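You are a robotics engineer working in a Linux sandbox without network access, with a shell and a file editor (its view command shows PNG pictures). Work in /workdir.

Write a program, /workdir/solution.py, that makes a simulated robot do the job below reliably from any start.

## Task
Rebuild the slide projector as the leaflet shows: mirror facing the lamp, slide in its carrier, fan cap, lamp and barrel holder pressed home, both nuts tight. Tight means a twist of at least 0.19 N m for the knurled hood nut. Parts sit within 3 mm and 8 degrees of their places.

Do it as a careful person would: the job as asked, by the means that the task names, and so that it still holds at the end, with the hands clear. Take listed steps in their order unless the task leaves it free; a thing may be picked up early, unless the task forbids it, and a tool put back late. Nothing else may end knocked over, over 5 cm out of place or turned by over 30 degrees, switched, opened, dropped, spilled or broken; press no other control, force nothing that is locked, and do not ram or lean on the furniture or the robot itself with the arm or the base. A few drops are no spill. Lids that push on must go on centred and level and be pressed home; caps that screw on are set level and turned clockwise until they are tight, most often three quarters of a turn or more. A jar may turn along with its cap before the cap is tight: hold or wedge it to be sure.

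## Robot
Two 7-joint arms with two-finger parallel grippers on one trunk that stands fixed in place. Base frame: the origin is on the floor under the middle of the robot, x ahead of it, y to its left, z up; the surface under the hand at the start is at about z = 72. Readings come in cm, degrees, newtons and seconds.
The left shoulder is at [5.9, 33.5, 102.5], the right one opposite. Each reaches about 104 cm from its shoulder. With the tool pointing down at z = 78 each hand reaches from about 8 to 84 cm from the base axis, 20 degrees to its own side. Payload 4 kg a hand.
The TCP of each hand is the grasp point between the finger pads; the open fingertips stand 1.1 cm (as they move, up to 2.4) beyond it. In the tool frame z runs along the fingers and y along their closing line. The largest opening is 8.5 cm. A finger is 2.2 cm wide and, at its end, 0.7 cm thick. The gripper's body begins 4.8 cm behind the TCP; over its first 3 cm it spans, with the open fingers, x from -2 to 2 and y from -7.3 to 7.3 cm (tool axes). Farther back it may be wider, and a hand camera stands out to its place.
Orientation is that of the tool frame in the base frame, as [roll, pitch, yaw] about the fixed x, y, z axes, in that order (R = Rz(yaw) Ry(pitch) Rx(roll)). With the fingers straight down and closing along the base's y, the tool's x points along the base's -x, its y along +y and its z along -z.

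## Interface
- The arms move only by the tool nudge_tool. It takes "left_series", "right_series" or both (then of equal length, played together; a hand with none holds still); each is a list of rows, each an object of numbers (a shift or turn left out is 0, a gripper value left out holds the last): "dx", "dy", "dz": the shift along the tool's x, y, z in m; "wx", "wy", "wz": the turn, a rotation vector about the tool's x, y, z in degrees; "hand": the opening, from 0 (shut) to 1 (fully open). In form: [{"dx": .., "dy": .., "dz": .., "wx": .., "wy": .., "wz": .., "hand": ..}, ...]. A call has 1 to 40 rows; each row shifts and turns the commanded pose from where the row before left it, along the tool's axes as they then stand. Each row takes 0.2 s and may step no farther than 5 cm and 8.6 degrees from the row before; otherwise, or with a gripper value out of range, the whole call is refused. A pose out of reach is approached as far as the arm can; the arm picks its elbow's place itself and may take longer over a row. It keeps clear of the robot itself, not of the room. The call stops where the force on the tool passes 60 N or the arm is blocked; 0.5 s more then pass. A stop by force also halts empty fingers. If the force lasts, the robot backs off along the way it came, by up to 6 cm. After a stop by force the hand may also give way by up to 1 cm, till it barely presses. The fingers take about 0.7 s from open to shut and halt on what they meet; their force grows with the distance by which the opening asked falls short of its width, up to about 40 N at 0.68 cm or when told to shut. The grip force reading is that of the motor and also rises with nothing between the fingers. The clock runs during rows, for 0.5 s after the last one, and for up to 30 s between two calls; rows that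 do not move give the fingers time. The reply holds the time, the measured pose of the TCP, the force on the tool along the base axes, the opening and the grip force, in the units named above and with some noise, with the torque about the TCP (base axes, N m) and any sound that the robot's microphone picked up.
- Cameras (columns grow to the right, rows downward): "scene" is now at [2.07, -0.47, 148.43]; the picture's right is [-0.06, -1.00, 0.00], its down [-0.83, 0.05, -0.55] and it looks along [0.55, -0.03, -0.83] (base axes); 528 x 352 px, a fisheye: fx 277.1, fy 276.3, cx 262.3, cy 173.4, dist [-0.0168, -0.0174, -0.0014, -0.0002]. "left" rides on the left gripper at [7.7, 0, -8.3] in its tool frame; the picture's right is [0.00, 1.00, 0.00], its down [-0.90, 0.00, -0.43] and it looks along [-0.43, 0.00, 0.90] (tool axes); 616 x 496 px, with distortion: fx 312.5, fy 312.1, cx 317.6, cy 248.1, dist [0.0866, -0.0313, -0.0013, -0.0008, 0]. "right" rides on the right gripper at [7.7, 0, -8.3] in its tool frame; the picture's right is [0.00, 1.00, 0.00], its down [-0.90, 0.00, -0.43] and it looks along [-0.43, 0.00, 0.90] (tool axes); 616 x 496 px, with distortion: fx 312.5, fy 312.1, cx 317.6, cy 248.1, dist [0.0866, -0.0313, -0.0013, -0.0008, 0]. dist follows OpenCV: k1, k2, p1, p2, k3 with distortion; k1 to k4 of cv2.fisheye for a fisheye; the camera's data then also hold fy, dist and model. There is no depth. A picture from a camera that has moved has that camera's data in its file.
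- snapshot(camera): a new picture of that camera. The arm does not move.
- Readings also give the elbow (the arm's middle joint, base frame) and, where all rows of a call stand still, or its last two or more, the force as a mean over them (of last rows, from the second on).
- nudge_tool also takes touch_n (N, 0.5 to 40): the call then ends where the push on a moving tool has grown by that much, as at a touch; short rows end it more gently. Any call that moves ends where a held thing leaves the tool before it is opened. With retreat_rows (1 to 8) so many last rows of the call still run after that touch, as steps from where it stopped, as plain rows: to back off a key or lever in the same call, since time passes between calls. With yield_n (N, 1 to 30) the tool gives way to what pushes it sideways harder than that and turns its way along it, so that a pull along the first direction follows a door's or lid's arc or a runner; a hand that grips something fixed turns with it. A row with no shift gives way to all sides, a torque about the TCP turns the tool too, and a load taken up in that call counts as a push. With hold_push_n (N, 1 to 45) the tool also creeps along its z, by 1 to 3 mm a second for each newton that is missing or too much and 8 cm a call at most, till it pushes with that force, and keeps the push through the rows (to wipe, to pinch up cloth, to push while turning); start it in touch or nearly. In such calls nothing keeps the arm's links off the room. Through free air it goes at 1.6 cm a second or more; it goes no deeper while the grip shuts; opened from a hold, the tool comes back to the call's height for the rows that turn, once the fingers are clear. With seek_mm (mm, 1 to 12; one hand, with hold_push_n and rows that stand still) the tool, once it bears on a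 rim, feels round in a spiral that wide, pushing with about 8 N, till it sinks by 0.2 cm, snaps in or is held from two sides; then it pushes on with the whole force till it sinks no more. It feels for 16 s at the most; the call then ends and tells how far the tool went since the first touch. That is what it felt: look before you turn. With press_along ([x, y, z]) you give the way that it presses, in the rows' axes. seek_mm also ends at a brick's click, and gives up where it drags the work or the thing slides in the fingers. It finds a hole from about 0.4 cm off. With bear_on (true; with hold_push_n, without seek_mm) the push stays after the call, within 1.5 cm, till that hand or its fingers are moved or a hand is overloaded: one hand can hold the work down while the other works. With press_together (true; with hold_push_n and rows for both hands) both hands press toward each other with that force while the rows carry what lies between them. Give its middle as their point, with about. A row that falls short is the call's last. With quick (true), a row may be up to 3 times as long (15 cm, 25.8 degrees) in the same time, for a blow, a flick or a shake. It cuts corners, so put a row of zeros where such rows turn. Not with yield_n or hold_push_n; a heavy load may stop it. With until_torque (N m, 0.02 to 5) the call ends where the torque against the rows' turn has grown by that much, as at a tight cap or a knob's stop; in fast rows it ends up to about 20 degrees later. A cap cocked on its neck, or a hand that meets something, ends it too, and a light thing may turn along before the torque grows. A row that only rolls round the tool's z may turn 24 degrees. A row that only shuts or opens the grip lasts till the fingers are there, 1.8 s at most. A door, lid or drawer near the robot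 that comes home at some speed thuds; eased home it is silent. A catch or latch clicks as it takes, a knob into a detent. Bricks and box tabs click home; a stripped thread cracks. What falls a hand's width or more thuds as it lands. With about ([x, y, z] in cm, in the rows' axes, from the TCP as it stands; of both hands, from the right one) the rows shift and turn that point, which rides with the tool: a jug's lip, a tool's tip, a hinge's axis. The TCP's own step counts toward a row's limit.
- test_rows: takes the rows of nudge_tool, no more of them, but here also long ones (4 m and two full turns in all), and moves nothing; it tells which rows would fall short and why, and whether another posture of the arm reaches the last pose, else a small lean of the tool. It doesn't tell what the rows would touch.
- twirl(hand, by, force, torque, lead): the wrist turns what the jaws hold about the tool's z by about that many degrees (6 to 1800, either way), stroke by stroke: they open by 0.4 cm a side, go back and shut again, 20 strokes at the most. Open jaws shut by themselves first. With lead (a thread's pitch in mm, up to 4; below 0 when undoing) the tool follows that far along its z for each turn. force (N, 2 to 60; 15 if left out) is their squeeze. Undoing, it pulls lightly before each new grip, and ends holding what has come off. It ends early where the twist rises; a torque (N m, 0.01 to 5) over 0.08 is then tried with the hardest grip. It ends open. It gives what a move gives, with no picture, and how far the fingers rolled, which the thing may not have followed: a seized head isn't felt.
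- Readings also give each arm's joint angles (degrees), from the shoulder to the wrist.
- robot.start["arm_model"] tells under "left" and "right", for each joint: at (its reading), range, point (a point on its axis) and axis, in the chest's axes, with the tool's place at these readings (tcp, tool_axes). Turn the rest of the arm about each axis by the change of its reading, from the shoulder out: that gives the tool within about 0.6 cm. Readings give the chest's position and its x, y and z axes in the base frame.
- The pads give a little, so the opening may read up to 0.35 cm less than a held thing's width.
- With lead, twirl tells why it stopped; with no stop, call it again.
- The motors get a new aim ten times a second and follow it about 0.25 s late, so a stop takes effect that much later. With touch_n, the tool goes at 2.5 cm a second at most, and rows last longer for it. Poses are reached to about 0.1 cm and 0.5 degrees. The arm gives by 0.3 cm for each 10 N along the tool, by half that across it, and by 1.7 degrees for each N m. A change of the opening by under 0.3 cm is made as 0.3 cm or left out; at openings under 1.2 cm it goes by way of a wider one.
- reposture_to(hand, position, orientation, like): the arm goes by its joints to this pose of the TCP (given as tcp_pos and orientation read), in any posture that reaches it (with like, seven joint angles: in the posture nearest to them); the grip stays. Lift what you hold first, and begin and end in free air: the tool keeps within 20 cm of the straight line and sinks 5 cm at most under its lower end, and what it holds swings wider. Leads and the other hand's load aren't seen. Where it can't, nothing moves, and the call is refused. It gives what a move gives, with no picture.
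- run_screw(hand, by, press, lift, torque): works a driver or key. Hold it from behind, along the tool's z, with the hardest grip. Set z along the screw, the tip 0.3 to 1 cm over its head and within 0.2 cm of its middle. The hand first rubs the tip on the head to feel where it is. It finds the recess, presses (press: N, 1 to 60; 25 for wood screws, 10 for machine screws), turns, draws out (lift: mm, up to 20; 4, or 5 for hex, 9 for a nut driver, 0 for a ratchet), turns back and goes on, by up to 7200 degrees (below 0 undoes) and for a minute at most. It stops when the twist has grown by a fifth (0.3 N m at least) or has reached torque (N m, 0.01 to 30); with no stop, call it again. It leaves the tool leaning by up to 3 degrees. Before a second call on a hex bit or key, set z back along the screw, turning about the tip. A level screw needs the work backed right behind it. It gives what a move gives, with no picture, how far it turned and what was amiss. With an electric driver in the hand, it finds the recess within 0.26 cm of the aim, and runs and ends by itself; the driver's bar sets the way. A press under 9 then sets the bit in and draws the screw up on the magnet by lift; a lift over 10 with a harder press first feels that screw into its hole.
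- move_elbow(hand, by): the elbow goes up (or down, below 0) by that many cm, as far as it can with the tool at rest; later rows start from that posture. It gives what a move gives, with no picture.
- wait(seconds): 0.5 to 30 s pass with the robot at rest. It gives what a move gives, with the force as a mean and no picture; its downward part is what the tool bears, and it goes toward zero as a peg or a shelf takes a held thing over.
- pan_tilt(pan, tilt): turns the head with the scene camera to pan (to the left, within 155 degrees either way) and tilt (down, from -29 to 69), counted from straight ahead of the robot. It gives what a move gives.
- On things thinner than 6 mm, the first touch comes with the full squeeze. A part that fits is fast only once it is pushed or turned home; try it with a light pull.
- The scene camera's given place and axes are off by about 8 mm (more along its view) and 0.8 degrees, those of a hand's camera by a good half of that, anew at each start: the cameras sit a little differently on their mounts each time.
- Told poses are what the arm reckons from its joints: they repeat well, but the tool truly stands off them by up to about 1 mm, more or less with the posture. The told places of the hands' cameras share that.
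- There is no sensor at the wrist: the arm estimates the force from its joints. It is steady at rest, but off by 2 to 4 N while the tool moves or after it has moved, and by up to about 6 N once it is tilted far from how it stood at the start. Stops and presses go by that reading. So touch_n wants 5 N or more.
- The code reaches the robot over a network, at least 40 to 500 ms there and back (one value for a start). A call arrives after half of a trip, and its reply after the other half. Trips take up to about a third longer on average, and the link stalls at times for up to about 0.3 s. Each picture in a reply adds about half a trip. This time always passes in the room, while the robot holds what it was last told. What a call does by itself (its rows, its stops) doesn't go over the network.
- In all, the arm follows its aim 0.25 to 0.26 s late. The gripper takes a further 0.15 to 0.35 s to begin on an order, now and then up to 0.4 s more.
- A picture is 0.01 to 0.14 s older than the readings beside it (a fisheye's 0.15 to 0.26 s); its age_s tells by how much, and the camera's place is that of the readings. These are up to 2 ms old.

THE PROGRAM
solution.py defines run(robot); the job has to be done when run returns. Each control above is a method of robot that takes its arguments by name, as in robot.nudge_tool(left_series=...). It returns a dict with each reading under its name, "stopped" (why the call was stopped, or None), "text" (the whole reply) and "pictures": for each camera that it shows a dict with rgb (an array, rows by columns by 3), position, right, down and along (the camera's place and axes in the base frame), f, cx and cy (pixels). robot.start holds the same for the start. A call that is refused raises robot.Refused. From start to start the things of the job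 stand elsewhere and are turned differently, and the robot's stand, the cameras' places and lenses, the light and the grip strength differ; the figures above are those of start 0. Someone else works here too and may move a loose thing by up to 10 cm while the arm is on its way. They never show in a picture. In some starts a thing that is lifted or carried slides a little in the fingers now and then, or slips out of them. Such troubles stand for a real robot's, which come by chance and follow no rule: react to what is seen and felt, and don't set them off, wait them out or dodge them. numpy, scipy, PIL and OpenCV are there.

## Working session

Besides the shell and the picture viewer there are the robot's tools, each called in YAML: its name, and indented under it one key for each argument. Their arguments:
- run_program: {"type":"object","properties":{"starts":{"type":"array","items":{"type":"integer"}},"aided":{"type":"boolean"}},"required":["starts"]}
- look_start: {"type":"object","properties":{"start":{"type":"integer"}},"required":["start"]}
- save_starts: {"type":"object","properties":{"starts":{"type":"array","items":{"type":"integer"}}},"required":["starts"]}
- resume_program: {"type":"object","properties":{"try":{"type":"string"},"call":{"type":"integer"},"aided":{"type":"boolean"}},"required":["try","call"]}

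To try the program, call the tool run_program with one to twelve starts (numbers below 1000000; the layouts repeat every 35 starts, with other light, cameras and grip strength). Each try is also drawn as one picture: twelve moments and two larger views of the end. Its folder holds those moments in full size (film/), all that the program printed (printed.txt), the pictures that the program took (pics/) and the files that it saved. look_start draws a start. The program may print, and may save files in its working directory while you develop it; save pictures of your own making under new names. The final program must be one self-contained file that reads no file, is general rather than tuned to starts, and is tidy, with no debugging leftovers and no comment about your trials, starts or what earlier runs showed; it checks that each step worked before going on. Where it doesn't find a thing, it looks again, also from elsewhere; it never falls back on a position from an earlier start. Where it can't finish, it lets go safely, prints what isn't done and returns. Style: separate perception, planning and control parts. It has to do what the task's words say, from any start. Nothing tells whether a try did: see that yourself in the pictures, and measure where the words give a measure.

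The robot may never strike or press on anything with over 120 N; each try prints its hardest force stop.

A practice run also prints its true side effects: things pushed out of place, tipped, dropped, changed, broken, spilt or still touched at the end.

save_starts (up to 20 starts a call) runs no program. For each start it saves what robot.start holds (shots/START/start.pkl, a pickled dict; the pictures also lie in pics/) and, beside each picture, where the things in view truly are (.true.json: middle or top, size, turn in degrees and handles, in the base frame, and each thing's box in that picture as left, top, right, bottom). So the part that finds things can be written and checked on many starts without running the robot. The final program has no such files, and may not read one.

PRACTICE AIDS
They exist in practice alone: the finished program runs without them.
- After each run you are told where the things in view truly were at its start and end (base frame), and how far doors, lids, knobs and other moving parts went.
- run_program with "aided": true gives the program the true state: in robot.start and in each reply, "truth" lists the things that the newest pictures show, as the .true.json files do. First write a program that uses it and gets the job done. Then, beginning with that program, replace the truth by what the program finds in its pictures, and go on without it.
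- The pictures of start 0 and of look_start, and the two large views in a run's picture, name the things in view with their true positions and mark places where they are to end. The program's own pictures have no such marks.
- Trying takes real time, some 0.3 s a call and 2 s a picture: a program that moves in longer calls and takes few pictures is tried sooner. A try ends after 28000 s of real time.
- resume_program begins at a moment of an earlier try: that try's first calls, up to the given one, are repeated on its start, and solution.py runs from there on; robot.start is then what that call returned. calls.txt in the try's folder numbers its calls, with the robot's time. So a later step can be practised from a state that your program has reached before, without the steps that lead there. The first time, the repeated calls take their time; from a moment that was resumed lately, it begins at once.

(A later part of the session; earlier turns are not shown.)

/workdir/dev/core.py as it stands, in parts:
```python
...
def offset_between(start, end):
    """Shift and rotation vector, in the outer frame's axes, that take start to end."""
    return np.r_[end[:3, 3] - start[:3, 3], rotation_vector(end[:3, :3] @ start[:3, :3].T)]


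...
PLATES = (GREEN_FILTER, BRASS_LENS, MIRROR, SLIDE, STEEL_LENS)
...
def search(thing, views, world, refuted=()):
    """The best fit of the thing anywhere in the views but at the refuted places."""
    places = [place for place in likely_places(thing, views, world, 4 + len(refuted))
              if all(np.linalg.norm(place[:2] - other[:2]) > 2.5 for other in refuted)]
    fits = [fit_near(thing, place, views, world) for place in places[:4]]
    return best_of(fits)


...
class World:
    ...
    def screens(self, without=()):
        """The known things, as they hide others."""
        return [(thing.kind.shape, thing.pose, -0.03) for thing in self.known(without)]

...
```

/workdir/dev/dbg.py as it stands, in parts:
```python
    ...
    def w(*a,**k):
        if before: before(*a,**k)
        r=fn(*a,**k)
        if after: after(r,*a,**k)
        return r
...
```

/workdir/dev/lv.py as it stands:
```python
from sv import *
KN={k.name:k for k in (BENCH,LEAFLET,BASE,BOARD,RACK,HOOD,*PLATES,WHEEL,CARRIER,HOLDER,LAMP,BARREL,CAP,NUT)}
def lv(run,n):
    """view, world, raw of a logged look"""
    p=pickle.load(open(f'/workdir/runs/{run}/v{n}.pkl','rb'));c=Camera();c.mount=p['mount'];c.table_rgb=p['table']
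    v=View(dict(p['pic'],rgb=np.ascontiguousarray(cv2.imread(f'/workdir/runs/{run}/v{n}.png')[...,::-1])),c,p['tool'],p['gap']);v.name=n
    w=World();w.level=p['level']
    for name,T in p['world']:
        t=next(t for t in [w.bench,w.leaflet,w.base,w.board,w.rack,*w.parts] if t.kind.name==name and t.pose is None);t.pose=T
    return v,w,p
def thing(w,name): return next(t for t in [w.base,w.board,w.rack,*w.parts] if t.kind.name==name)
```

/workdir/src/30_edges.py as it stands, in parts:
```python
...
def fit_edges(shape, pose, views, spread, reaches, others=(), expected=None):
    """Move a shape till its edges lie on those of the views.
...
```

```bash
cd /workdir/dev; cat > t11.py <<'E'
from lv import *
import re,collections
R=collections.defaultdict(list)
for f in sorted(glob.glob('/workdir/runs/02[346]*/log.txt')):
    run=f.split('/')[3]
    if run in('026_start28','026_start29'): continue
    for l in open(f):
        m=re.search(r'== (.*) real',l)
        if m: kind=m[1]
        m=re.search(r'refine (\[\d+, \d+\]) sup ([\d.]+) seen (\d+) col ([-\d.]+)',l)
        if m: views=eval(m[1]);sup=float(m[2]),float(m[4])
        m=re.search(r'located .* \[(.*?)\] off goal \[(.*?)\]',l)
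        if m:
            off=np.linalg.norm(np.array(m[2].split(),float));p=np.array(m[1].split(),float)
            V=[lv(run,n)[0] for n in views];w=lv(run,views[1])[1]
            fx=w.base if off<1 else w.rack if kind in [k.name for k in PLATES] else None
            if fx is None: continue
            x=fit_edges(fx.kind.shape,fx.pose,V,(.2,.2,.04,.03,.03,.4),(6,4,3,2,2),w.screens([fx]))
            d=offset_between(fx.pose,x.pose)
            R[kind,fx.kind.name].append((x.support,x.seen,np.linalg.norm(d[:2]),abs(d[2]),abs(d[5]),*sup,off))
for k,L in R.items():
    A=np.array(L);print(k,len(A),'fixture sup min %.2f med %.2f seen min %d | shift med %.2f max %.2f dz %.2f yaw %.2f | part sup min %.2f med %.2f col min %.2f off max %.2f'%(A[:,0].min(),np.median(A[:,0]),A[:,1].min(),np.median(A[:,2]),A[:,2].max(),A[:,3].max(),A[:,4].max(),A[:,5].min(),np.median(A[:,5]),A[:,6].min(),A[:,7].max()))
E
timeout 570 python3 t11.py
```

```text
('fan wheel', 'projector base') 28 fixture sup min 0.62 med 0.71 seen min 7270 | shift med 0.02 max 0.19 dz 0.10 yaw 0.24 | part sup min 0.58 med 0.76 col min 0.23 off max 0.15
('fan cap', 'projector base') 28 fixture sup min 0.59 med 0.71 seen min 7313 | shift med 0.02 max 0.17 dz 0.03 yaw 0.19 | part sup min 0.46 med 0.63 col min 0.35 off max 0.19
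('lamp', 'projector base') 27 fixture sup min 0.58 med 0.67 seen min 9092 | shift med 0.03 max 0.09 dz 0.07 yaw 0.17 | part sup min 0.54 med 0.67 col min 0.38 off max 0.24
('mirror', 'lens rack') 27 fixture sup min 0.52 med 0.67 seen min 2625 | shift med 0.02 max 0.12 dz 0.09 yaw 0.33 | part sup min 0.48 med 0.63 col min 0.03 off max 28.51
('mirror', 'projector base') 27 fixture sup min 0.57 med 0.67 seen min 7305 | shift med 0.02 max 0.08 dz 0.08 yaw 0.15 | part sup min 0.61 med 0.74 col min -0.05 off max 0.16
('brass-framed lens', 'lens rack') 27 fixture sup min 0.54 med 0.67 seen min 2452 | shift med 0.03 max 0.08 dz 0.11 yaw 0.29 | part sup min 0.73 med 0.83 col min 0.27 off max 26.42
('brass-framed lens', 'projector base') 27 fixture sup min 0.58 med 0.68 seen min 7188 | shift med 0.02 max 0.17 dz 0.06 yaw 0.17 | part sup min 0.73 med 0.84 col min 0.30 off max 0.19
('green heat filter', 'lens rack') 27 fixture sup min 0.53 med 0.69 seen min 2577 | shift med 0.04 max 0.14 dz 0.14 yaw 0.36 | part sup min 0.68 med 0.79 col min 0.33 off max 39.25
('green heat filter', 'projector base') 27 fixture sup min 0.60 med 0.69 seen min 6881 | shift med 0.03 max 0.15 dz 0.06 yaw 0.24 | part sup min 0.76 med 0.85 col min 0.27 off max 0.17
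('steel-framed lens', 'lens rack') 27 fixture sup min 0.54 med 0.69 seen min 3303 | shift med 0.03 max 0.08 dz 0.10 yaw 0.27 | part sup min 0.62 med 0.75 col min 0.24 off max 32.85
('steel-framed lens', 'projector base') 27 fixture sup min 0.60 med 0.68 seen min 6301 | shift med 0.03 max 0.14 dz 0.06 yaw 0.20 | part sup min 0.67 med 0.78 col min 0.02 off max 0.14
('hood', 'projector base') 27 fixture sup min 0.57 med 0.75 seen min 1570 | shift med 0.07 max 0.21 dz 0.06 yaw 0.73 | part sup min 0.63 med 0.71 col min 0.67 off max 0.25
('hood nut', 'projector base') 53 fixture sup min 0.52 med 0.79 seen min 260 | shift med 0.08 max 0.21 dz 0.05 yaw 0.38 | part sup min 0.72 med 0.80 col min 0.23 off max 0.27
('slide carrier', 'projector base') 26 fixture sup min 0.57 med 0.68 seen min 3287 | shift med 0.03 max 0.12 dz 0.08 yaw 0.26 | part sup min 0.61 med 0.78 col min 0.17 off max 0.17
('slide', 'lens rack') 27 fixture sup min 0.00 med 0.69 seen min 0 | shift med 0.03 max 0.08 dz 0.12 yaw 0.27 | part sup min 0.73 med 0.85 col min -0.15 off max 38.35
('slide', 'projector base') 34 fixture sup min 0.57 med 0.67 seen min 2602 | shift med 0.04 max 0.14 dz 0.06 yaw 0.62 | part sup min 0.55 med 0.76 col min 0.08 off max 0.48
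('lens barrel', 'projector base') 26 fixture sup min 0.53 med 0.68 seen min 2001 | shift med 0.03 max 0.10 dz 0.05 yaw 0.30 | part sup min 0.55 med 0.69 col min 0.12 off max 0.25
('barrel holder', 'projector base') 26 fixture sup min 0.53 med 0.62 seen min 1470 | shift med 0.05 max 0.12 dz 0.03 yaw 0.25 | part sup min 0.70 med 0.79 col min 0.37 off max 0.16
```

```bash
cd /workdir; for f in runs/02[346]*/log.txt; do n=$(grep -c "located slide \[" $f); if [ $n -gt 2 ]; then echo $f; grep "located slide \[" $f | tail -n +2| sed 's/  */ /g' | cut -c1-150; fi; done; grep -h "located hood \[" runs/02[346]*/log.txt | sed 's/.*off goal//' | awk -F'[][]' '{split($2,a," "); if (a[1]^2+a[2]^2<1) print a[3], $4}' | sort -n | tail -4
```

```text
runs/023_start4/log.txt
[654 1511] located slide [ 40.98 -17.33 74.55 -0. -0. -89.68] off goal [-18.55 -17.31 -3.84] 0.3 true-fit [-0.08 -0.07 -0.05]
[683 1567] located slide [ 59.58 0.04 78.58 -0. 0. -89.97] off goal [0.05 0.04 0.19] 0.1 true-fit [-0.08 -0.04 -0.08]
runs/023_start8/log.txt
[557 1356] located slide [ 54.56 -10.11 78.79 0. 0. -89.87] off goal [-0. -0.09 0.33] 0.1 true-fit [-0.06 0.01 -0.29]
[585 1400] located slide [ 54.54 -9.94 78.51 -0. -0. -89.88] off goal [ 0.02 -0.01 0.08] 0.1 true-fit [-0.04 -0.06 -0.01]
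runs/024_start24/log.txt
[580 1404] located slide [ 54.53 -10.07 78.77 0. -0. -88.56] off goal [ 0.01 -0.01 0.35] 1.6 true-fit [-0.03 0.07 -0.27]
[608 1449] located slide [ 54.54 -9.96 78.55 -0. 0. -90.13] off goal [0.04 0.01 0.12] 0.1 true-fit [-0.04 -0.04 -0.05]
runs/026_start31/log.txt
[629 1547] located slide [ 59.58 -5.2 78.87 -0. -0. -89.87] off goal [ 0.04 -0.19 0.44] 0.1 true-fit [ 0.02 0.3 -0.37]
[658 1600] located slide [ 59.59 -5.17 78.8 -0. 0. -89.92] off goal [ 0.06 -0.15 0.34] 0.1 true-fit [ 0.01 0.27 -0.3 ]
[686 1652] located slide [ 59.49 -5.17 78.87 -0. 0. -89.9 ] off goal [-0.02 -0.13 0.39] 0.1 true-fit [ 0.01 0.27 -0.37]
[714 1702] located slide [ 59.46 -5.16 78.89 -0. 0. -90.07] off goal [-0.06 -0.15 0.41] 0.3 true-fit [ 0.04 0.26 -0.39]
[742 1751] located slide [ 59.49 -5.03 78.81 -0. -0. -89.94] off goal [-0.01 -0.03 0.32] 0.2 true-fit [-0.09 0.03 -0.31]
[770 1800] located slide [ 59.42 -5.13 78.85 -0. 0. -89.63] off goal [-0.08 -0.09 0.35] 0.1 true-fit [ 0.08 0.23 -0.35]
[798 1849] located slide [ 59.53 -5.01 78.54 -0. -0. -89.87] off goal [ 0.02 -0. 0.04] 0.2 true-fit [-0.03 0.01 -0.04]
0.13  0.03 -0.   -0.13
0.14  0.02 -0.03 -0.17
0.15  0.07  0.04 -0.07
0.18 -0.03  0.12 -0.19
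```

```bash
cd /workdir; ls; ls dev; wc -l src/*.py; ls runs | tail -30
```

```text
dev
pics
runs
shots
solution.py
src
start0
ba0.py
base.pkl
base2.pkl
base3.pkl
build.sh
cam.py
core.py
core_023.py
cs.pkl
cs.py
cs2.py
dbg.py
dimfit.py
drops.py
e.py
e1.py
e2.py
e3.py
e4.py
ed.py
fitbase.py
fitbase3.py
fitboard.py
fitfing.py
fitparts.py
fitparts2.py
fitparts3.py
fp.py
gt.pkl
gt.py
ins.py
lg.sh
lib0.py
ls.py
lv.py
m.png
m1.png
mont.py
nb.py
ortho.py
r.png
rackM.pkl
resume.txt
slides.pkl
src_021
src_022
src_023
src_024
src_026
st.sh
sv.py
t.py
t1.py
t10.py
t11.py
t2.py
t3.py
t4.py
t5.py
t6.py
t7.py
t8.py
t9.py
tab.py
tab.txt
tp.py
ts.py
    23 src/00_head.py
   210 src/10_geometry.py
   231 src/20_shapes.py
   248 src/30_edges.py
   109 src/35_colours.py
   294 src/40_search.py
    51 src/45_world.py
    83 src/50_kinematics.py
   120 src/55_ways.py
   207 src/60_grasps.py
   103 src/70_arm.py
   151 src/75_rig.py
   201 src/80_hands.py
   121 src/90_job.py
  2152 total
023_start12
023_start13
023_start14
023_start15
023_start16
023_start3
023_start4
023_start7
023_start8
024_start11
024_start17
024_start18
024_start19
024_start20
024_start21
024_start22
024_start23
024_start24
024_start25
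025_start11
026_start0
026_start26
026_start27
026_start28
026_start29
026_start30
026_start31
026_start32
026_start33
026_start34
```

```bash
cd /workdir; cat src/00_head.py src/10_geometry.py src/20_shapes.py
```

```text
"""Rebuild the slide projector in the order of its leaflet.

The file has five parts:
  geometry    poses, convex solids and the shapes of the parts, the base and the gripper
  perception  finds those shapes in the hand cameras' pictures and fits their poses
  planning    arm kinematics, clearances and the choice of hand, grasp and way
  control     moves the arms, picks parts up and seats them
  job         the leaflet's steps, each checked before the next begins

Lengths are in cm, angles in degrees, forces in newtons; poses are 4 x 4 matrices.
"""
from copy import copy
from dataclasses import dataclass
from functools import cached_property, lru_cache
from itertools import product

import cv2
import numpy as np
from scipy.ndimage import gaussian_filter1d
from scipy.optimize import linear_sum_assignment
from scipy.spatial import ConvexHull
from scipy.spatial.transform import Rotation


# ======================================================================================
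# Geometry: poses and solids
# ======================================================================================

X, Y, Z = np.eye(3)


def unit(v):
    v = np.asarray(v, float)
    return v / np.maximum(np.linalg.norm(v, axis=-1, keepdims=True), 1e-12)


def pose_of(position=(0, 0, 0), rotation=None):
    pose = np.eye(4)
    pose[:3, 3] = position
    if rotation is not None:
        pose[:3, :3] = rotation
    return pose


def shift(x=0.0, y=0.0, z=0.0):
    return pose_of((x, y, z))


def turn(axis, degrees=1.0):
    """The rotation by the rotation vector axis * degrees, as a pose."""
    return pose_of(rotation=Rotation.from_rotvec(np.multiply(axis, degrees), degrees=True).as_matrix())


def inverse(pose):
    return pose_of(-pose[:3, 3] @ pose[:3, :3], pose[:3, :3].T)


def apply(pose, points):
    return np.asarray(points, float) @ pose[:3, :3].T + pose[:3, 3]


def rotation_vector(pose):
    return Rotation.from_matrix(pose[..., :3, :3]).as_rotvec(degrees=True)


def offset_between(start, end):
    """Shift and rotation vector, in the outer frame's axes, that take start to end."""
    return np.r_[end[:3, 3] - start[:3, 3], rotation_vector(end[:3, :3] @ start[:3, :3].T)]


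def offset_by(pose, offset):
    """The pose shifted and turned about its own origin; undoes offset_between."""
    return pose_of(pose[:3, 3] + offset[:3], turn(offset[3:])[:3, :3] @ pose[:3, :3])


def apart(a, b):
    """Distance and angle between two poses."""
    offset = offset_between(a, b)
    return np.linalg.norm(offset[:3]), np.linalg.norm(offset[3:])


def angle_between(a, b):
    return np.degrees(np.arccos(np.clip(unit(a) @ unit(b), -1, 1)))


class Solid:
    """The convex hull of some points, in one colour."""

    def __init__(self, points, colour):
        self.points, self.colour = np.asarray(points, float), colour
        self.low, self.high = self.points.min(0), self.points.max(0)
        self.hull = ConvexHull(self.points)
        _, first = np.unique(self.hull.equations.round(4) + 0.0, axis=0, return_index=True)
        self.planes = self.hull.equations[first]

    def edges(self):
        """Each edge as its two corners' indices and the normals of its two faces."""
        normals = self.hull.equations[:, :3]
        for face, (corners, neighbours) in enumerate(zip(self.hull.simplices, self.hull.neighbors)):
            for k, other in enumerate(neighbours):
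                if other > face and normals[face] @ normals[other] < 0.9999:
                    yield corners[k - 1], corners[k - 2], normals[face], normals[other]


def box(xs, ys, zs, colour):
    """A box from its extents; a single number stands for plus and minus that much."""
    return Solid(list(product(*[(-e, e) if np.isscalar(e) else e for e in (xs, ys, zs)])), colour)


def rounded_box(xs, ys, zs, radius, colour):
    core = box(xs, ys, zs, colour).points
    inward = np.sign(core.mean(0) - core)
    arc = np.radians([0, 30, 60, 89.5])
    ball = np.array([(np.cos(a) * np.cos(b), np.cos(a) * np.sin(b), np.sin(a)) for a, b in product(arc, arc)])
    return Solid((core[:, None] + inward[:, None] * radius * (1 - ball)).reshape(-1, 3), colour)


def prism(xs, section, colour):
    """A section of (y, z) corners, drawn out along x."""
    return Solid([(x, y, z) for x in xs for y, z in section], colour)


def lathe(profile, colour, at=(0, 0), sides=32):
    """A body of revolution about an upright axis, from (z, radius) pairs."""
    angles = np.arange(sides) * 2 * np.pi / sides
    return Solid([(at[0] + r * np.cos(a), at[1] + r * np.sin(a), z) for z, r in profile for a in angles], colour)


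def rod(zs, radius, colour, at=(0, 0), sides=32):
    return lathe([(z, radius) for z in zs], colour, at, sides)


def spot(z, radius, colour="hole", at=(0, 0)):
    """A hole or a pane, drawn as a flat disc on a face."""
    return rod((z - 0.012, z + 0.012), radius, colour, at, sides=24)


def moved(pose, solids):
    return [Solid(apply(pose, s.points), s.colour) for s in solids]


def mirrored(solids):
    """The solids together with their mirror images across y = 0."""
    return solids + [Solid(s.points * (1, -1, 1), s.colour) for s in solids]


class Shape:
    """A union of solids, with points sampled along its edges and over its skin."""

    def __init__(self, solids, spacing):
        self.solids, self.spacing = solids, spacing
        self.planes = np.vstack([s.planes for s in solids])
        self.firsts = np.cumsum([0] + [len(s.planes) for s in solids[:-1]])
        self.colours = np.array([s.colour for s in solids])
        self.centres = np.array([s.points.mean(0) for s in solids])
        self.corners = np.vstack([s.points for s in solids])
        self.middle = (self.corners.min(0) + self.corners.max(0)) / 2
        self.half_size = self.corners.max(0) - self.middle
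        self.radius = np.linalg.norm(self.corners - self.middle, axis=1).max()

    def depths(self, points):
        """How far each point lies outside each solid; below zero it is inside."""
        return np.maximum.reduceat(points @ self.planes[:, :3].T + self.planes[:, 3], self.firsts, axis=1)

    def distance(self, points):
        return self.depths(points).min(1)

    def gap_to(self, points, enough):
        """The least distance of any of the points, counted up to enough."""
        points = points[(abs(points - self.middle) < self.half_size + enough).all(1)]
        for solid in self.solids:
            near = points[((points > solid.low - max(enough, 0)) & (points < solid.high + max(enough, 0))).all(1)]
            if len(near):
                enough = min(enough, (near @ solid.planes[:, :3].T + solid.planes[:, 3]).max(1).min())
        return enough

    def hides(self, eye, points, margin):
        """Whether the shape, grown by margin, stands between the eye and each point."""
        normals = self.planes[:, :3].astype(np.float32)
        at_eye = (normals @ eye + self.planes[:, 3] - margin).astype(np.float32)
        slope = (points - eye).astype(np.float32) @ normals.T
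        slope[slope == 0] = 1e-9
        crossing = -at_eye / slope
        enter = np.maximum.reduceat(np.where(slope < 0, crossing, 0), self.firsts, axis=1)
        leave = np.minimum.reduceat(np.where(slope > 0, crossing, 1), self.firsts, axis=1)
        return (np.maximum(enter, 0) < np.minimum(leave, 1)).any(1)

    @cached_property
    def outline(self):
        """Edge samples: points, tangents, the normals on both sides, lengths and solids."""
        rows = []
        for index, solid in enumerate(self.solids):
            for a, b, left, right in solid.edges():
                start, run = solid.points[a], solid.points[b] - solid.points[a]
                length = np.linalg.norm(run)
                count = max(1, round(length / self.spacing))
                if length > 0.03:
                    rows += [np.r_[start + run * (k + 0.5) / count, run / length, left, right, length / count, index]
                             for k in range(count)]
        rows = np.array(rows)
        keep = self.distance(rows[:, :3]) > -0.02
        for face, other in ((rows[:, 6:9], rows[:, 9:12]), (rows[:, 9:12], rows[:, 6:9])):
            beyond = rows[:, :3] + 0.04 * unit(other - face * (other * face).sum(1, keepdims=True))
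            same_colour = self.colours[rows[:, 13].astype(int), None] == self.colours
            goes_on = ((self.depths(beyond - 0.005 * face) < 0) & same_colour).any(1)
            sharp = (face * other).sum(1) < 0.8
            keep &= ~(sharp & goes_on & (self.distance(beyond + 0.005 * face) > 0))
        rows = rows[keep]
        return rows[:, :3], rows[:, 3:6], rows[:, 6:9], rows[:, 9:12], rows[:, 12], rows[:, 13].astype(int)

    @cached_property
    def skin(self):
        """Points spread evenly over the outside, with their normals and colours."""
        random = np.random.default_rng(0)
        points, normals, colours = [], [], []
        for solid in self.solids:
            triangles = solid.points[solid.hull.simplices]
            areas = np.linalg.norm(np.cross(triangles[:, 1] - triangles[:, 0], triangles[:, 2] - triangles[:, 0]), axis=1) / 2
            count = int(areas.sum() / (1.5 * self.spacing) ** 2) + 1
            chosen = np.searchsorted(np.cumsum(areas), (np.arange(count) + 0.5) / count * areas.sum())
            points.append(np.einsum("nk,nkd->nd", random.dirichlet((1, 1, 1), count), triangles[chosen]))
            normals.append(solid.hull.equations[chosen, :3])
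            colours += [solid.colour] * count
        points, normals = np.vstack(points), np.vstack(normals)
        outside = self.distance(points + 0.005 * normals) > 0
        return points[outside], normals[outside], np.array(colours)[outside]

    @cached_property
    def cloud(self):
        """Surface points for judging clearances, edges first, about 0.25 cm apart or wider."""
        points = np.vstack([self.outline[0], self.skin[0]])
        _, first = np.unique(np.floor(points / 0.25).astype(int), axis=0, return_index=True)
        return points[first]


# ======================================================================================
# Geometry: the gripper, the kit and the bench
# ======================================================================================

FULL_GAP = 8.5


def fingertip(gap):
    """How far the fingertips stand beyond the TCP at this opening."""
    return np.interp(gap, (0, 1.72, 3.43, 5.12, 6.83, 8.51), (2.41, 2.41, 2.30, 2.07, 1.66, 1.08))


def pad_solids(gap):
    face, tip = gap / 2, fingertip(gap)
    corner = [(0.62 + 0.48 * np.cos(a), tip - 0.48 + 0.48 * np.sin(a)) for a in np.radians([0, 22.5, 45, 67.5, 90])]
    profile = [(side * x, z) for side in (-1, 1) for x, z in corner + [(1.1, tip - 3.74)]]
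    return mirrored([Solid([(x, y, z) for x, z in profile for y in ys], colour)
                     for ys, colour in (((face, face + 0.15), "black"), ((face + 0.15, face + 0.66), "grey"))])


def hand_solids(gap):
    """The gripper behind its pads, with camera and wrist, in the tool frame."""
    face, tip = gap / 2, fingertip(gap)
    knuckle = np.interp(gap, (0, FULL_GAP), (5.4, 7.3))
    finger = [prism((-0.75, 0.75), [(face + 0.66, tip - 0.6), (face + 1.25, tip - 1.3), (face + 1.3, tip - 4.2),
                                    (face + 0.66, tip - 4.2)], "black"),
              prism((-0.9, 0.9), [(face + 0.1, tip - 3.8), (face + 1.35, tip - 3.6), (face + 2.8, tip - 5.2),
                                  (face + 2.8, tip - 6.2), (face + 0.1, tip - 5.6)], "black"),
              prism((-1.45, 1.45), [(face + 1.7, tip - 4.9), (face + 2.8, tip - 4.7), (knuckle, -6.2), (knuckle, -9.5),
                                    (face + 1.7, -9.5)], "black"),
              prism((-2, 2), [(face, tip - 5.7), (face + 1.2, tip - 5.4), (3.2, -8.5), (0.5, -8.5), (0.5, -6.8)], "black")]
    return mirrored(finger) + [box(2, 4.2, (-9, -5.2), "black"), rod((-15, -7.8), 4.1, "black", sides=12),
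                               rod((-35, -15), 4.9, "white", sides=12), box((-5.5, -3), 2.8, (-12.2, -8), "black"),
                               box((3, 7.7), 4.9, (-16.7, -13.1), "white")]


@lru_cache(maxsize=None)
def _gripper(gap, with_camera):
    camera = [box((6.4, 9.8), 1.5, (-13.5, -8.1), "black")] if with_camera else []
    return Shape(pad_solids(gap) + hand_solids(gap) + camera, 1.0)


def gripper(gap, with_camera=True):
    return _gripper(round(float(gap), 1), with_camera)


OPEN_PADS = Shape(pad_solids(8.51), 0.2)
OPEN_HAND = Shape(hand_solids(8.51), 1.0)


@dataclass(frozen=True)
class Pinch:
    """A way to hold a part: across an axis of that width, at one of some points."""
    across: tuple
    width: float
    points: tuple
    cost: float = 0.0


@dataclass(frozen=True, eq=False)
class Kind:
    """What is known of a thing beforehand."""
    name: str
    shape: Shape
    mark: str = None            # the colour by which it is looked for
    downs: tuple = (-Z,)        # its own directions that may point down when it lies still
    folds: int = 1              # it is the same after a turn of 360 / folds degrees about its z
    pinches: tuple = ()
    rolls: bool = False         # it is round about its z, or nearly
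    tips: tuple = ()            # more directions that may point down when it is let go: it then tips upright

    @cached_property
    def alike(self):
        return [turn(Z, 360 * k / self.folds) for k in range(self.folds)]


ROUND = 24
MAKESHIFT = 40      # the cost of a grasp that is only good enough to get a part out of a tight spot


def on_axis(*heights):
    return tuple((0, 0, z) for z in heights)


def tilted(degrees):
    """The direction that points down when an upright thing leans by so much."""
    return turn(Y, -degrees)[:3, :3] @ -Z


def channels(xs, ys, zs, colour):
    """Two upright U channels that face each other across y = 0."""
    (inner, outer), (lips, web, back) = xs, ys
    return mirrored([box(outer, (web, back), zs, colour), box((inner, outer), (lips, web), zs, colour),
                     box((-outer, -inner), (lips, web), zs, colour)])


def cradle(half_length, zs, colour):
    foot, floor, lips = zs
    return [box(half_length, 2.06, (foot, floor), colour)] + mirrored(
        [prism((-half_length, half_length), [(0.92, floor), (2.06, floor), (2.06, lips)], colour)])


def facing_x(x, z, solids):
    return moved(shift(x, 0, z) @ turn(Y, 90), solids)


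# The base's x runs from the fan to the barrel; its origin is on the table under its middle.
DECK, OPTICAL_AXIS = 3.02, 6.52
FAN_X, POST_X, POST_Y, LAMP_X, CARRIER_X, CRADLE_X = -10.0, -11.0, 3.4, -3.4, 6.8, 11.2
MIRROR_X, BRASS_X, GREEN_X, STEEL_X = -6.2, -0.5, 1.7, 3.9


def base_solids():
    slot = [box(0.75, 2.93, (DECK, 4.02), "black")] + channels((0.34, 0.75), (2.05, 2.54, 2.93), (4.02, 5.88), "black")
    lug = Solid([(a * r, b * r, z) for a, b in product((-1, 1), repeat=2)
                 for z, r in ((DECK, 0.53), (3.8, 0.53), (4.2, 0.25))], "grey")
    solids = [rounded_box(14.75, 5.62, (0.38, DECK), 0.57, "grey"),
              box((8.8, 10.35), (-5.92, -5.62), (1.12, 2.03), "red"),
              box((-7.78, 1.29), (-5.64, -5.62), (0.92, 2.34), "label"),
              rod((DECK, 4.1), 1.41, "black", (FAN_X, 0)),
              lathe([(4.1, 0.3), (7.36, 0.3), (7.48, 0.18)], "steel", (FAN_X, 0), 16),
              rod((DECK, 4.31), 1.42, "white", (LAMP_X, 0)),
              Solid([(x, y, z) for y in (-1.39, 1.39)
                     for x, z in ((8.03, DECK), (8.47, DECK), (8.47, 5.24), (8.18, 5.66), (8.03, 5.66))], "grey")]
    solids += mirrored([spot(4.31, 0.18, at=(LAMP_X, 0.6)),
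                        rod((DECK, 10.48), 0.5, "steel", (POST_X, POST_Y), 24),
                        lathe([(10.48, 0.31), (11.63, 0.31), (11.83, 0.16)], "steel", (POST_X, POST_Y), 16),
                        box((CRADLE_X - 0.8, CRADLE_X + 0.8), (2.06, 3.52), (DECK, 4.99), "grey"),
                        spot(4.99, 0.31, at=(CRADLE_X, 2.8))]
                       + moved(shift(-13.08, 3.98), [lug]) + moved(shift(4.33, 3.98), [lug]))
    solids += moved(shift(CARRIER_X), channels((0.74, 1.14), (2.74, 3.24, 3.64), (DECK, 5.09), "grey"))
    solids += moved(shift(CRADLE_X), cradle(2.02, (DECK, 4.53, 5.64), "grey"))
    for x in (MIRROR_X, BRASS_X, GREEN_X, STEEL_X):
        solids += moved(shift(x), slot)
    return solids


def board_solids():
    solids = [box(7.98, 12.47, (0, 1), "wood"), box((3, 5.95), (4, 11.87), (1, 2.35), "wood"),
              box((2.72, 6.31), (-2.97, 0.61), (1, 2.27), "wood")]
    solids += moved(shift(-3.58, 1.01) @ turn(Z, 90), channels((0.74, 1.14), (2.74, 3.24, 3.64), (1, 2.1), "wood"))
    return solids + moved(shift(-4.2, 8.82), cradle(2.0, (1, 1.58, 2.68), "wood"))


RACK_SLOTS = [(shift(3.1 * k, 0, 3.7), 0.35 if k else 0.2) for k in range(-2, 3)]      # poses and half widths


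def rack_solids():
    solids = [box(7.78, 3.59, (0, 1.18), "wood")]
    for slot, half in RACK_SLOTS:
        solids += moved(shift(slot[0, 3]), channels((half, half + 0.39), (2.1, 2.57, 2.95), (1.18, 2.48), "wood"))
    return solids


def bench_solids():
    """The wall, the other kits with their leaflets and the floor before the table, in the frame of the base."""
    leaflet = [(24.3, 0), (39.4, 26.3), (44.5, 0)]
    return ([prism(xs, leaflet, "white") for xs in ((-95, -52), (51.3, 95))]
            + [box(95, (45, 55), (0, 60), "white"), box(95, (-90, -34), (0, 0.4), "black"),
               box((-61, -41.5), (-8.4, 8.4), (0, 1.2), "wood"), box((-61, -42.3), (-7.5, 7.5), (1.2, 4.2), "steel"),
               box((-65, -43), (11.8, 15.8), (0, 3.2), "red"), box((-95, -63), (-9, 21), (0, 10), "green"),
               box((42.8, 95), (-8.6, 11.7), (0, 1.05), "wood"), box((44.2, 52), (-8, 10.5), (1.05, 4), "red"),
               box((47.5, 95), (-8, 14), (4, 16), "steel")])


def wheel_solids():
    blade = [box((0.75, 2.33), 0.1, (0.3, 1.21), "red")]
    return ([rod((0, 0.3), 2.39, "red"), rod((0.3, 2.38), 0.8, "red", sides=24), spot(2.38, 0.34), spot(0, 0.34)]
            + [solid for k in range(8) for solid in moved(turn(Z, 45 * k), blade)])


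def lamp_solids():
    dome = [(4.4 + 1.2 * np.sin(a), 1.21 * np.cos(a)) for a in np.radians([0, 15, 30, 45, 60, 75, 88])]
    return ([rod((0, 1.16), 1.2, "steel"), rod((1.16, 4.4), 1.15, "glass"), lathe(dome, "blue")]
            + mirrored([lathe([(0, 0.18), (-0.85, 0.18), (-1.0, 0.09)], "brass", (0, 0.6), 12)]))


def plate(name, colour, panes, thickness=0.6):
    """A square frame whose x is square to its faces."""
    shape = Shape([box(thickness / 2, 2.49, 2.49, colour)] + panes, 0.15)
    beside = 0.58 - thickness / 2
    edges = Pinch(Y, 5.0, on_axis(1.4, 2.0) + tuple((x, 0, z) for x in (beside, -beside) for z in (1.4, 0)))
    return Kind(name, shape, colour, (X, -X, -Z), 1, (edges,))


def round_panes(front, back):
    return [pane for x, colour in ((0.3, front), (-0.3, back)) if colour for pane in facing_x(x, 0, [spot(0, 1.94, colour)])]


BASE = Kind("projector base", Shape(base_solids(), 0.3), "grey")
BOARD = Kind("parts board", Shape(board_solids(), 0.35), "wood")
RACK = Kind("lens rack", Shape(rack_solids(), 0.25), "wood", folds=2)
LEAFLET = Kind("leaflet", Shape([prism((-21.1, 21.1), [(-9.7, 0), (5.2, 26.4), (9.7, 0)], "white")], 0.8))
BENCH = Kind("bench", Shape(bench_solids(), 0.8))

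WHEEL = Kind("fan wheel", Shape(wheel_solids(), 0.15), "red", (-Z, tilted(146), Z), 8,
             (Pinch(Y, 1.6, on_axis(2.0, 2.4)), Pinch(Y, 4.76, on_axis(0.6, 0, 0.2), cost=3)), True, (tilted(30), tilted(58)))
CAP = Kind("fan cap", Shape([lathe([(0, 0.8), (1.1, 0.8), (1.18, 0.7)], "white"), spot(0, 0.3)], 0.1), "white", (-Z, Z, X), ROUND,
           (Pinch(Y, 1.6, on_axis(0.85, 0.6, 0.3, 0, 1.15)), Pinch(Z, 1.18, on_axis(0.59), cost=4)), True)
LAMP = Kind("lamp", Shape(lamp_solids(), 0.15), "blue", tuple(turn(Z, a)[:3, 0] for a in (0, 45, 90, 135)), 2,
            (*[Pinch(turn(Z, a)[:3, 1], 2.3, on_axis(3.2, 2.4), cost=0.004 * min(a, 180 - a)) for a in range(0, 180, 10)],
             *[Pinch(turn(Z, a)[:3, 1], 2.3, on_axis(1.6, 4.0, 0.6), cost=MAKESHIFT) for a in range(0, 180, 15)],
             Pinch(Z, 6.6, on_axis(2.3), cost=6)), True)
LAMP_BODY, LAMP_PINS = Shape(LAMP.shape.solids[:3], 0.3), Shape(LAMP.shape.solids[3:], 0.06)
MIRROR = plate("mirror", "black", round_panes("pane", None))
BRASS_LENS = plate("brass-framed lens", "brass", round_panes("pane", "pane"))
GREEN_FILTER = plate("green heat filter", "green", round_panes("pane", "pane"))
STEEL_LENS = plate("steel-framed lens", "steel", round_panes("pane", "pane"))
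SLIDE = plate("slide", "white", [box(0.16, 1.75, 1.2, "picture")], 0.3)
PLATES = (GREEN_FILTER, BRASS_LENS, MIRROR, SLIDE, STEEL_LENS)
HOOD = Kind("hood", Shape([box(9.42, 4.88, (0, 7.83), "teal"), box((-2.03, 3.55), 1.97, (7.83, 9.8), "chimney")]
                          + mirrored([spot(7.83, 0.33, at=(-6.72, POST_Y))]) + facing_x(9.42, 3.6, [spot(0, 1.7)]), 0.3),
            "teal", (-Z, Y, -Y), 1, (Pinch(X, 5.6, ((0.76, 0, 9.2),)), Pinch(Y, 3.95, ((0.3, 0, 9.2),), cost=2)))
NUT = Kind("hood nut", Shape([rod((0, 0.58), 0.7, "black"), rod((0.58, 1.46), 1.21, "black"), spot(1.46, 0.31),
                              spot(0, 0.31)], 0.1), "black", (-Z, Z, X, tilted(48.7)), ROUND,
           (Pinch(Y, 2.4, on_axis(1.2, 0.9, 0.6)), Pinch(Z, 1.46, on_axis(0.73), cost=4)), True)
CARRIER = Kind("slide carrier", Shape([box(0.7, 3.18, (0, 0.84), "orange")]
                                      + channels((0.2, 0.7), (1.82, 2.55, 3.18), (0.84, 4.45), "orange"), 0.15),
               "orange", (-Z, X, Z, Y), 2, (Pinch(Y, 6.36, on_axis(3.5, 2.6, 1.0) + ((0.3, 0, 3.5), (-0.3, 0, 3.5))),
                                           Pinch(X, 1.4, ((0, 2.7, 3.6), (0, -2.7, 3.6), (0, 0, 0.5)), cost=4),
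                                           Pinch(Z, 0.84, on_axis(0.42), cost=3), Pinch(-Z, 0.84, on_axis(0.42), cost=3)))
BARREL = Kind("lens barrel", Shape([rod((0, 4.8), 1.96, "black"), rod((4.8, 6.1), 2.39, "steel"), spot(6.1, 1.68, "pane")], 0.2),
              "black", (tilted(85), -Z, Z), ROUND,
              (Pinch(Y, 3.95, on_axis(2.9, 2.0)), Pinch(Y, 4.78, on_axis(5.3), cost=3), Pinch(Z, 6.1, on_axis(3.05), cost=8)), True)
HOLDER = Kind("barrel holder", Shape([box(0.67, 3.18, (3.58, 4.29), "brass")] + mirrored(
    [box(0.67, (2.41, 3.18), (0, 3.58), "brass"), lathe([(0, 0.29), (-1.05, 0.29), (-1.15, 0.2)], "steel", (0, 2.8), 16)]), 0.15),
              "brass", (X, -Z, Z, Y), 2, (Pinch(Y, 6.36, on_axis(3.2, 2.2, 1.2)), Pinch(X, 1.34, on_axis(4.15, 3.9), cost=1),
                                          Pinch(Z, 0.71, on_axis(3.93), cost=3), Pinch(-Z, 0.71, on_axis(3.93), cost=3),
                                          Pinch(Y, 0.77, ((0, 2.8, 2), (0, -2.8, 2)), cost=4)))
```

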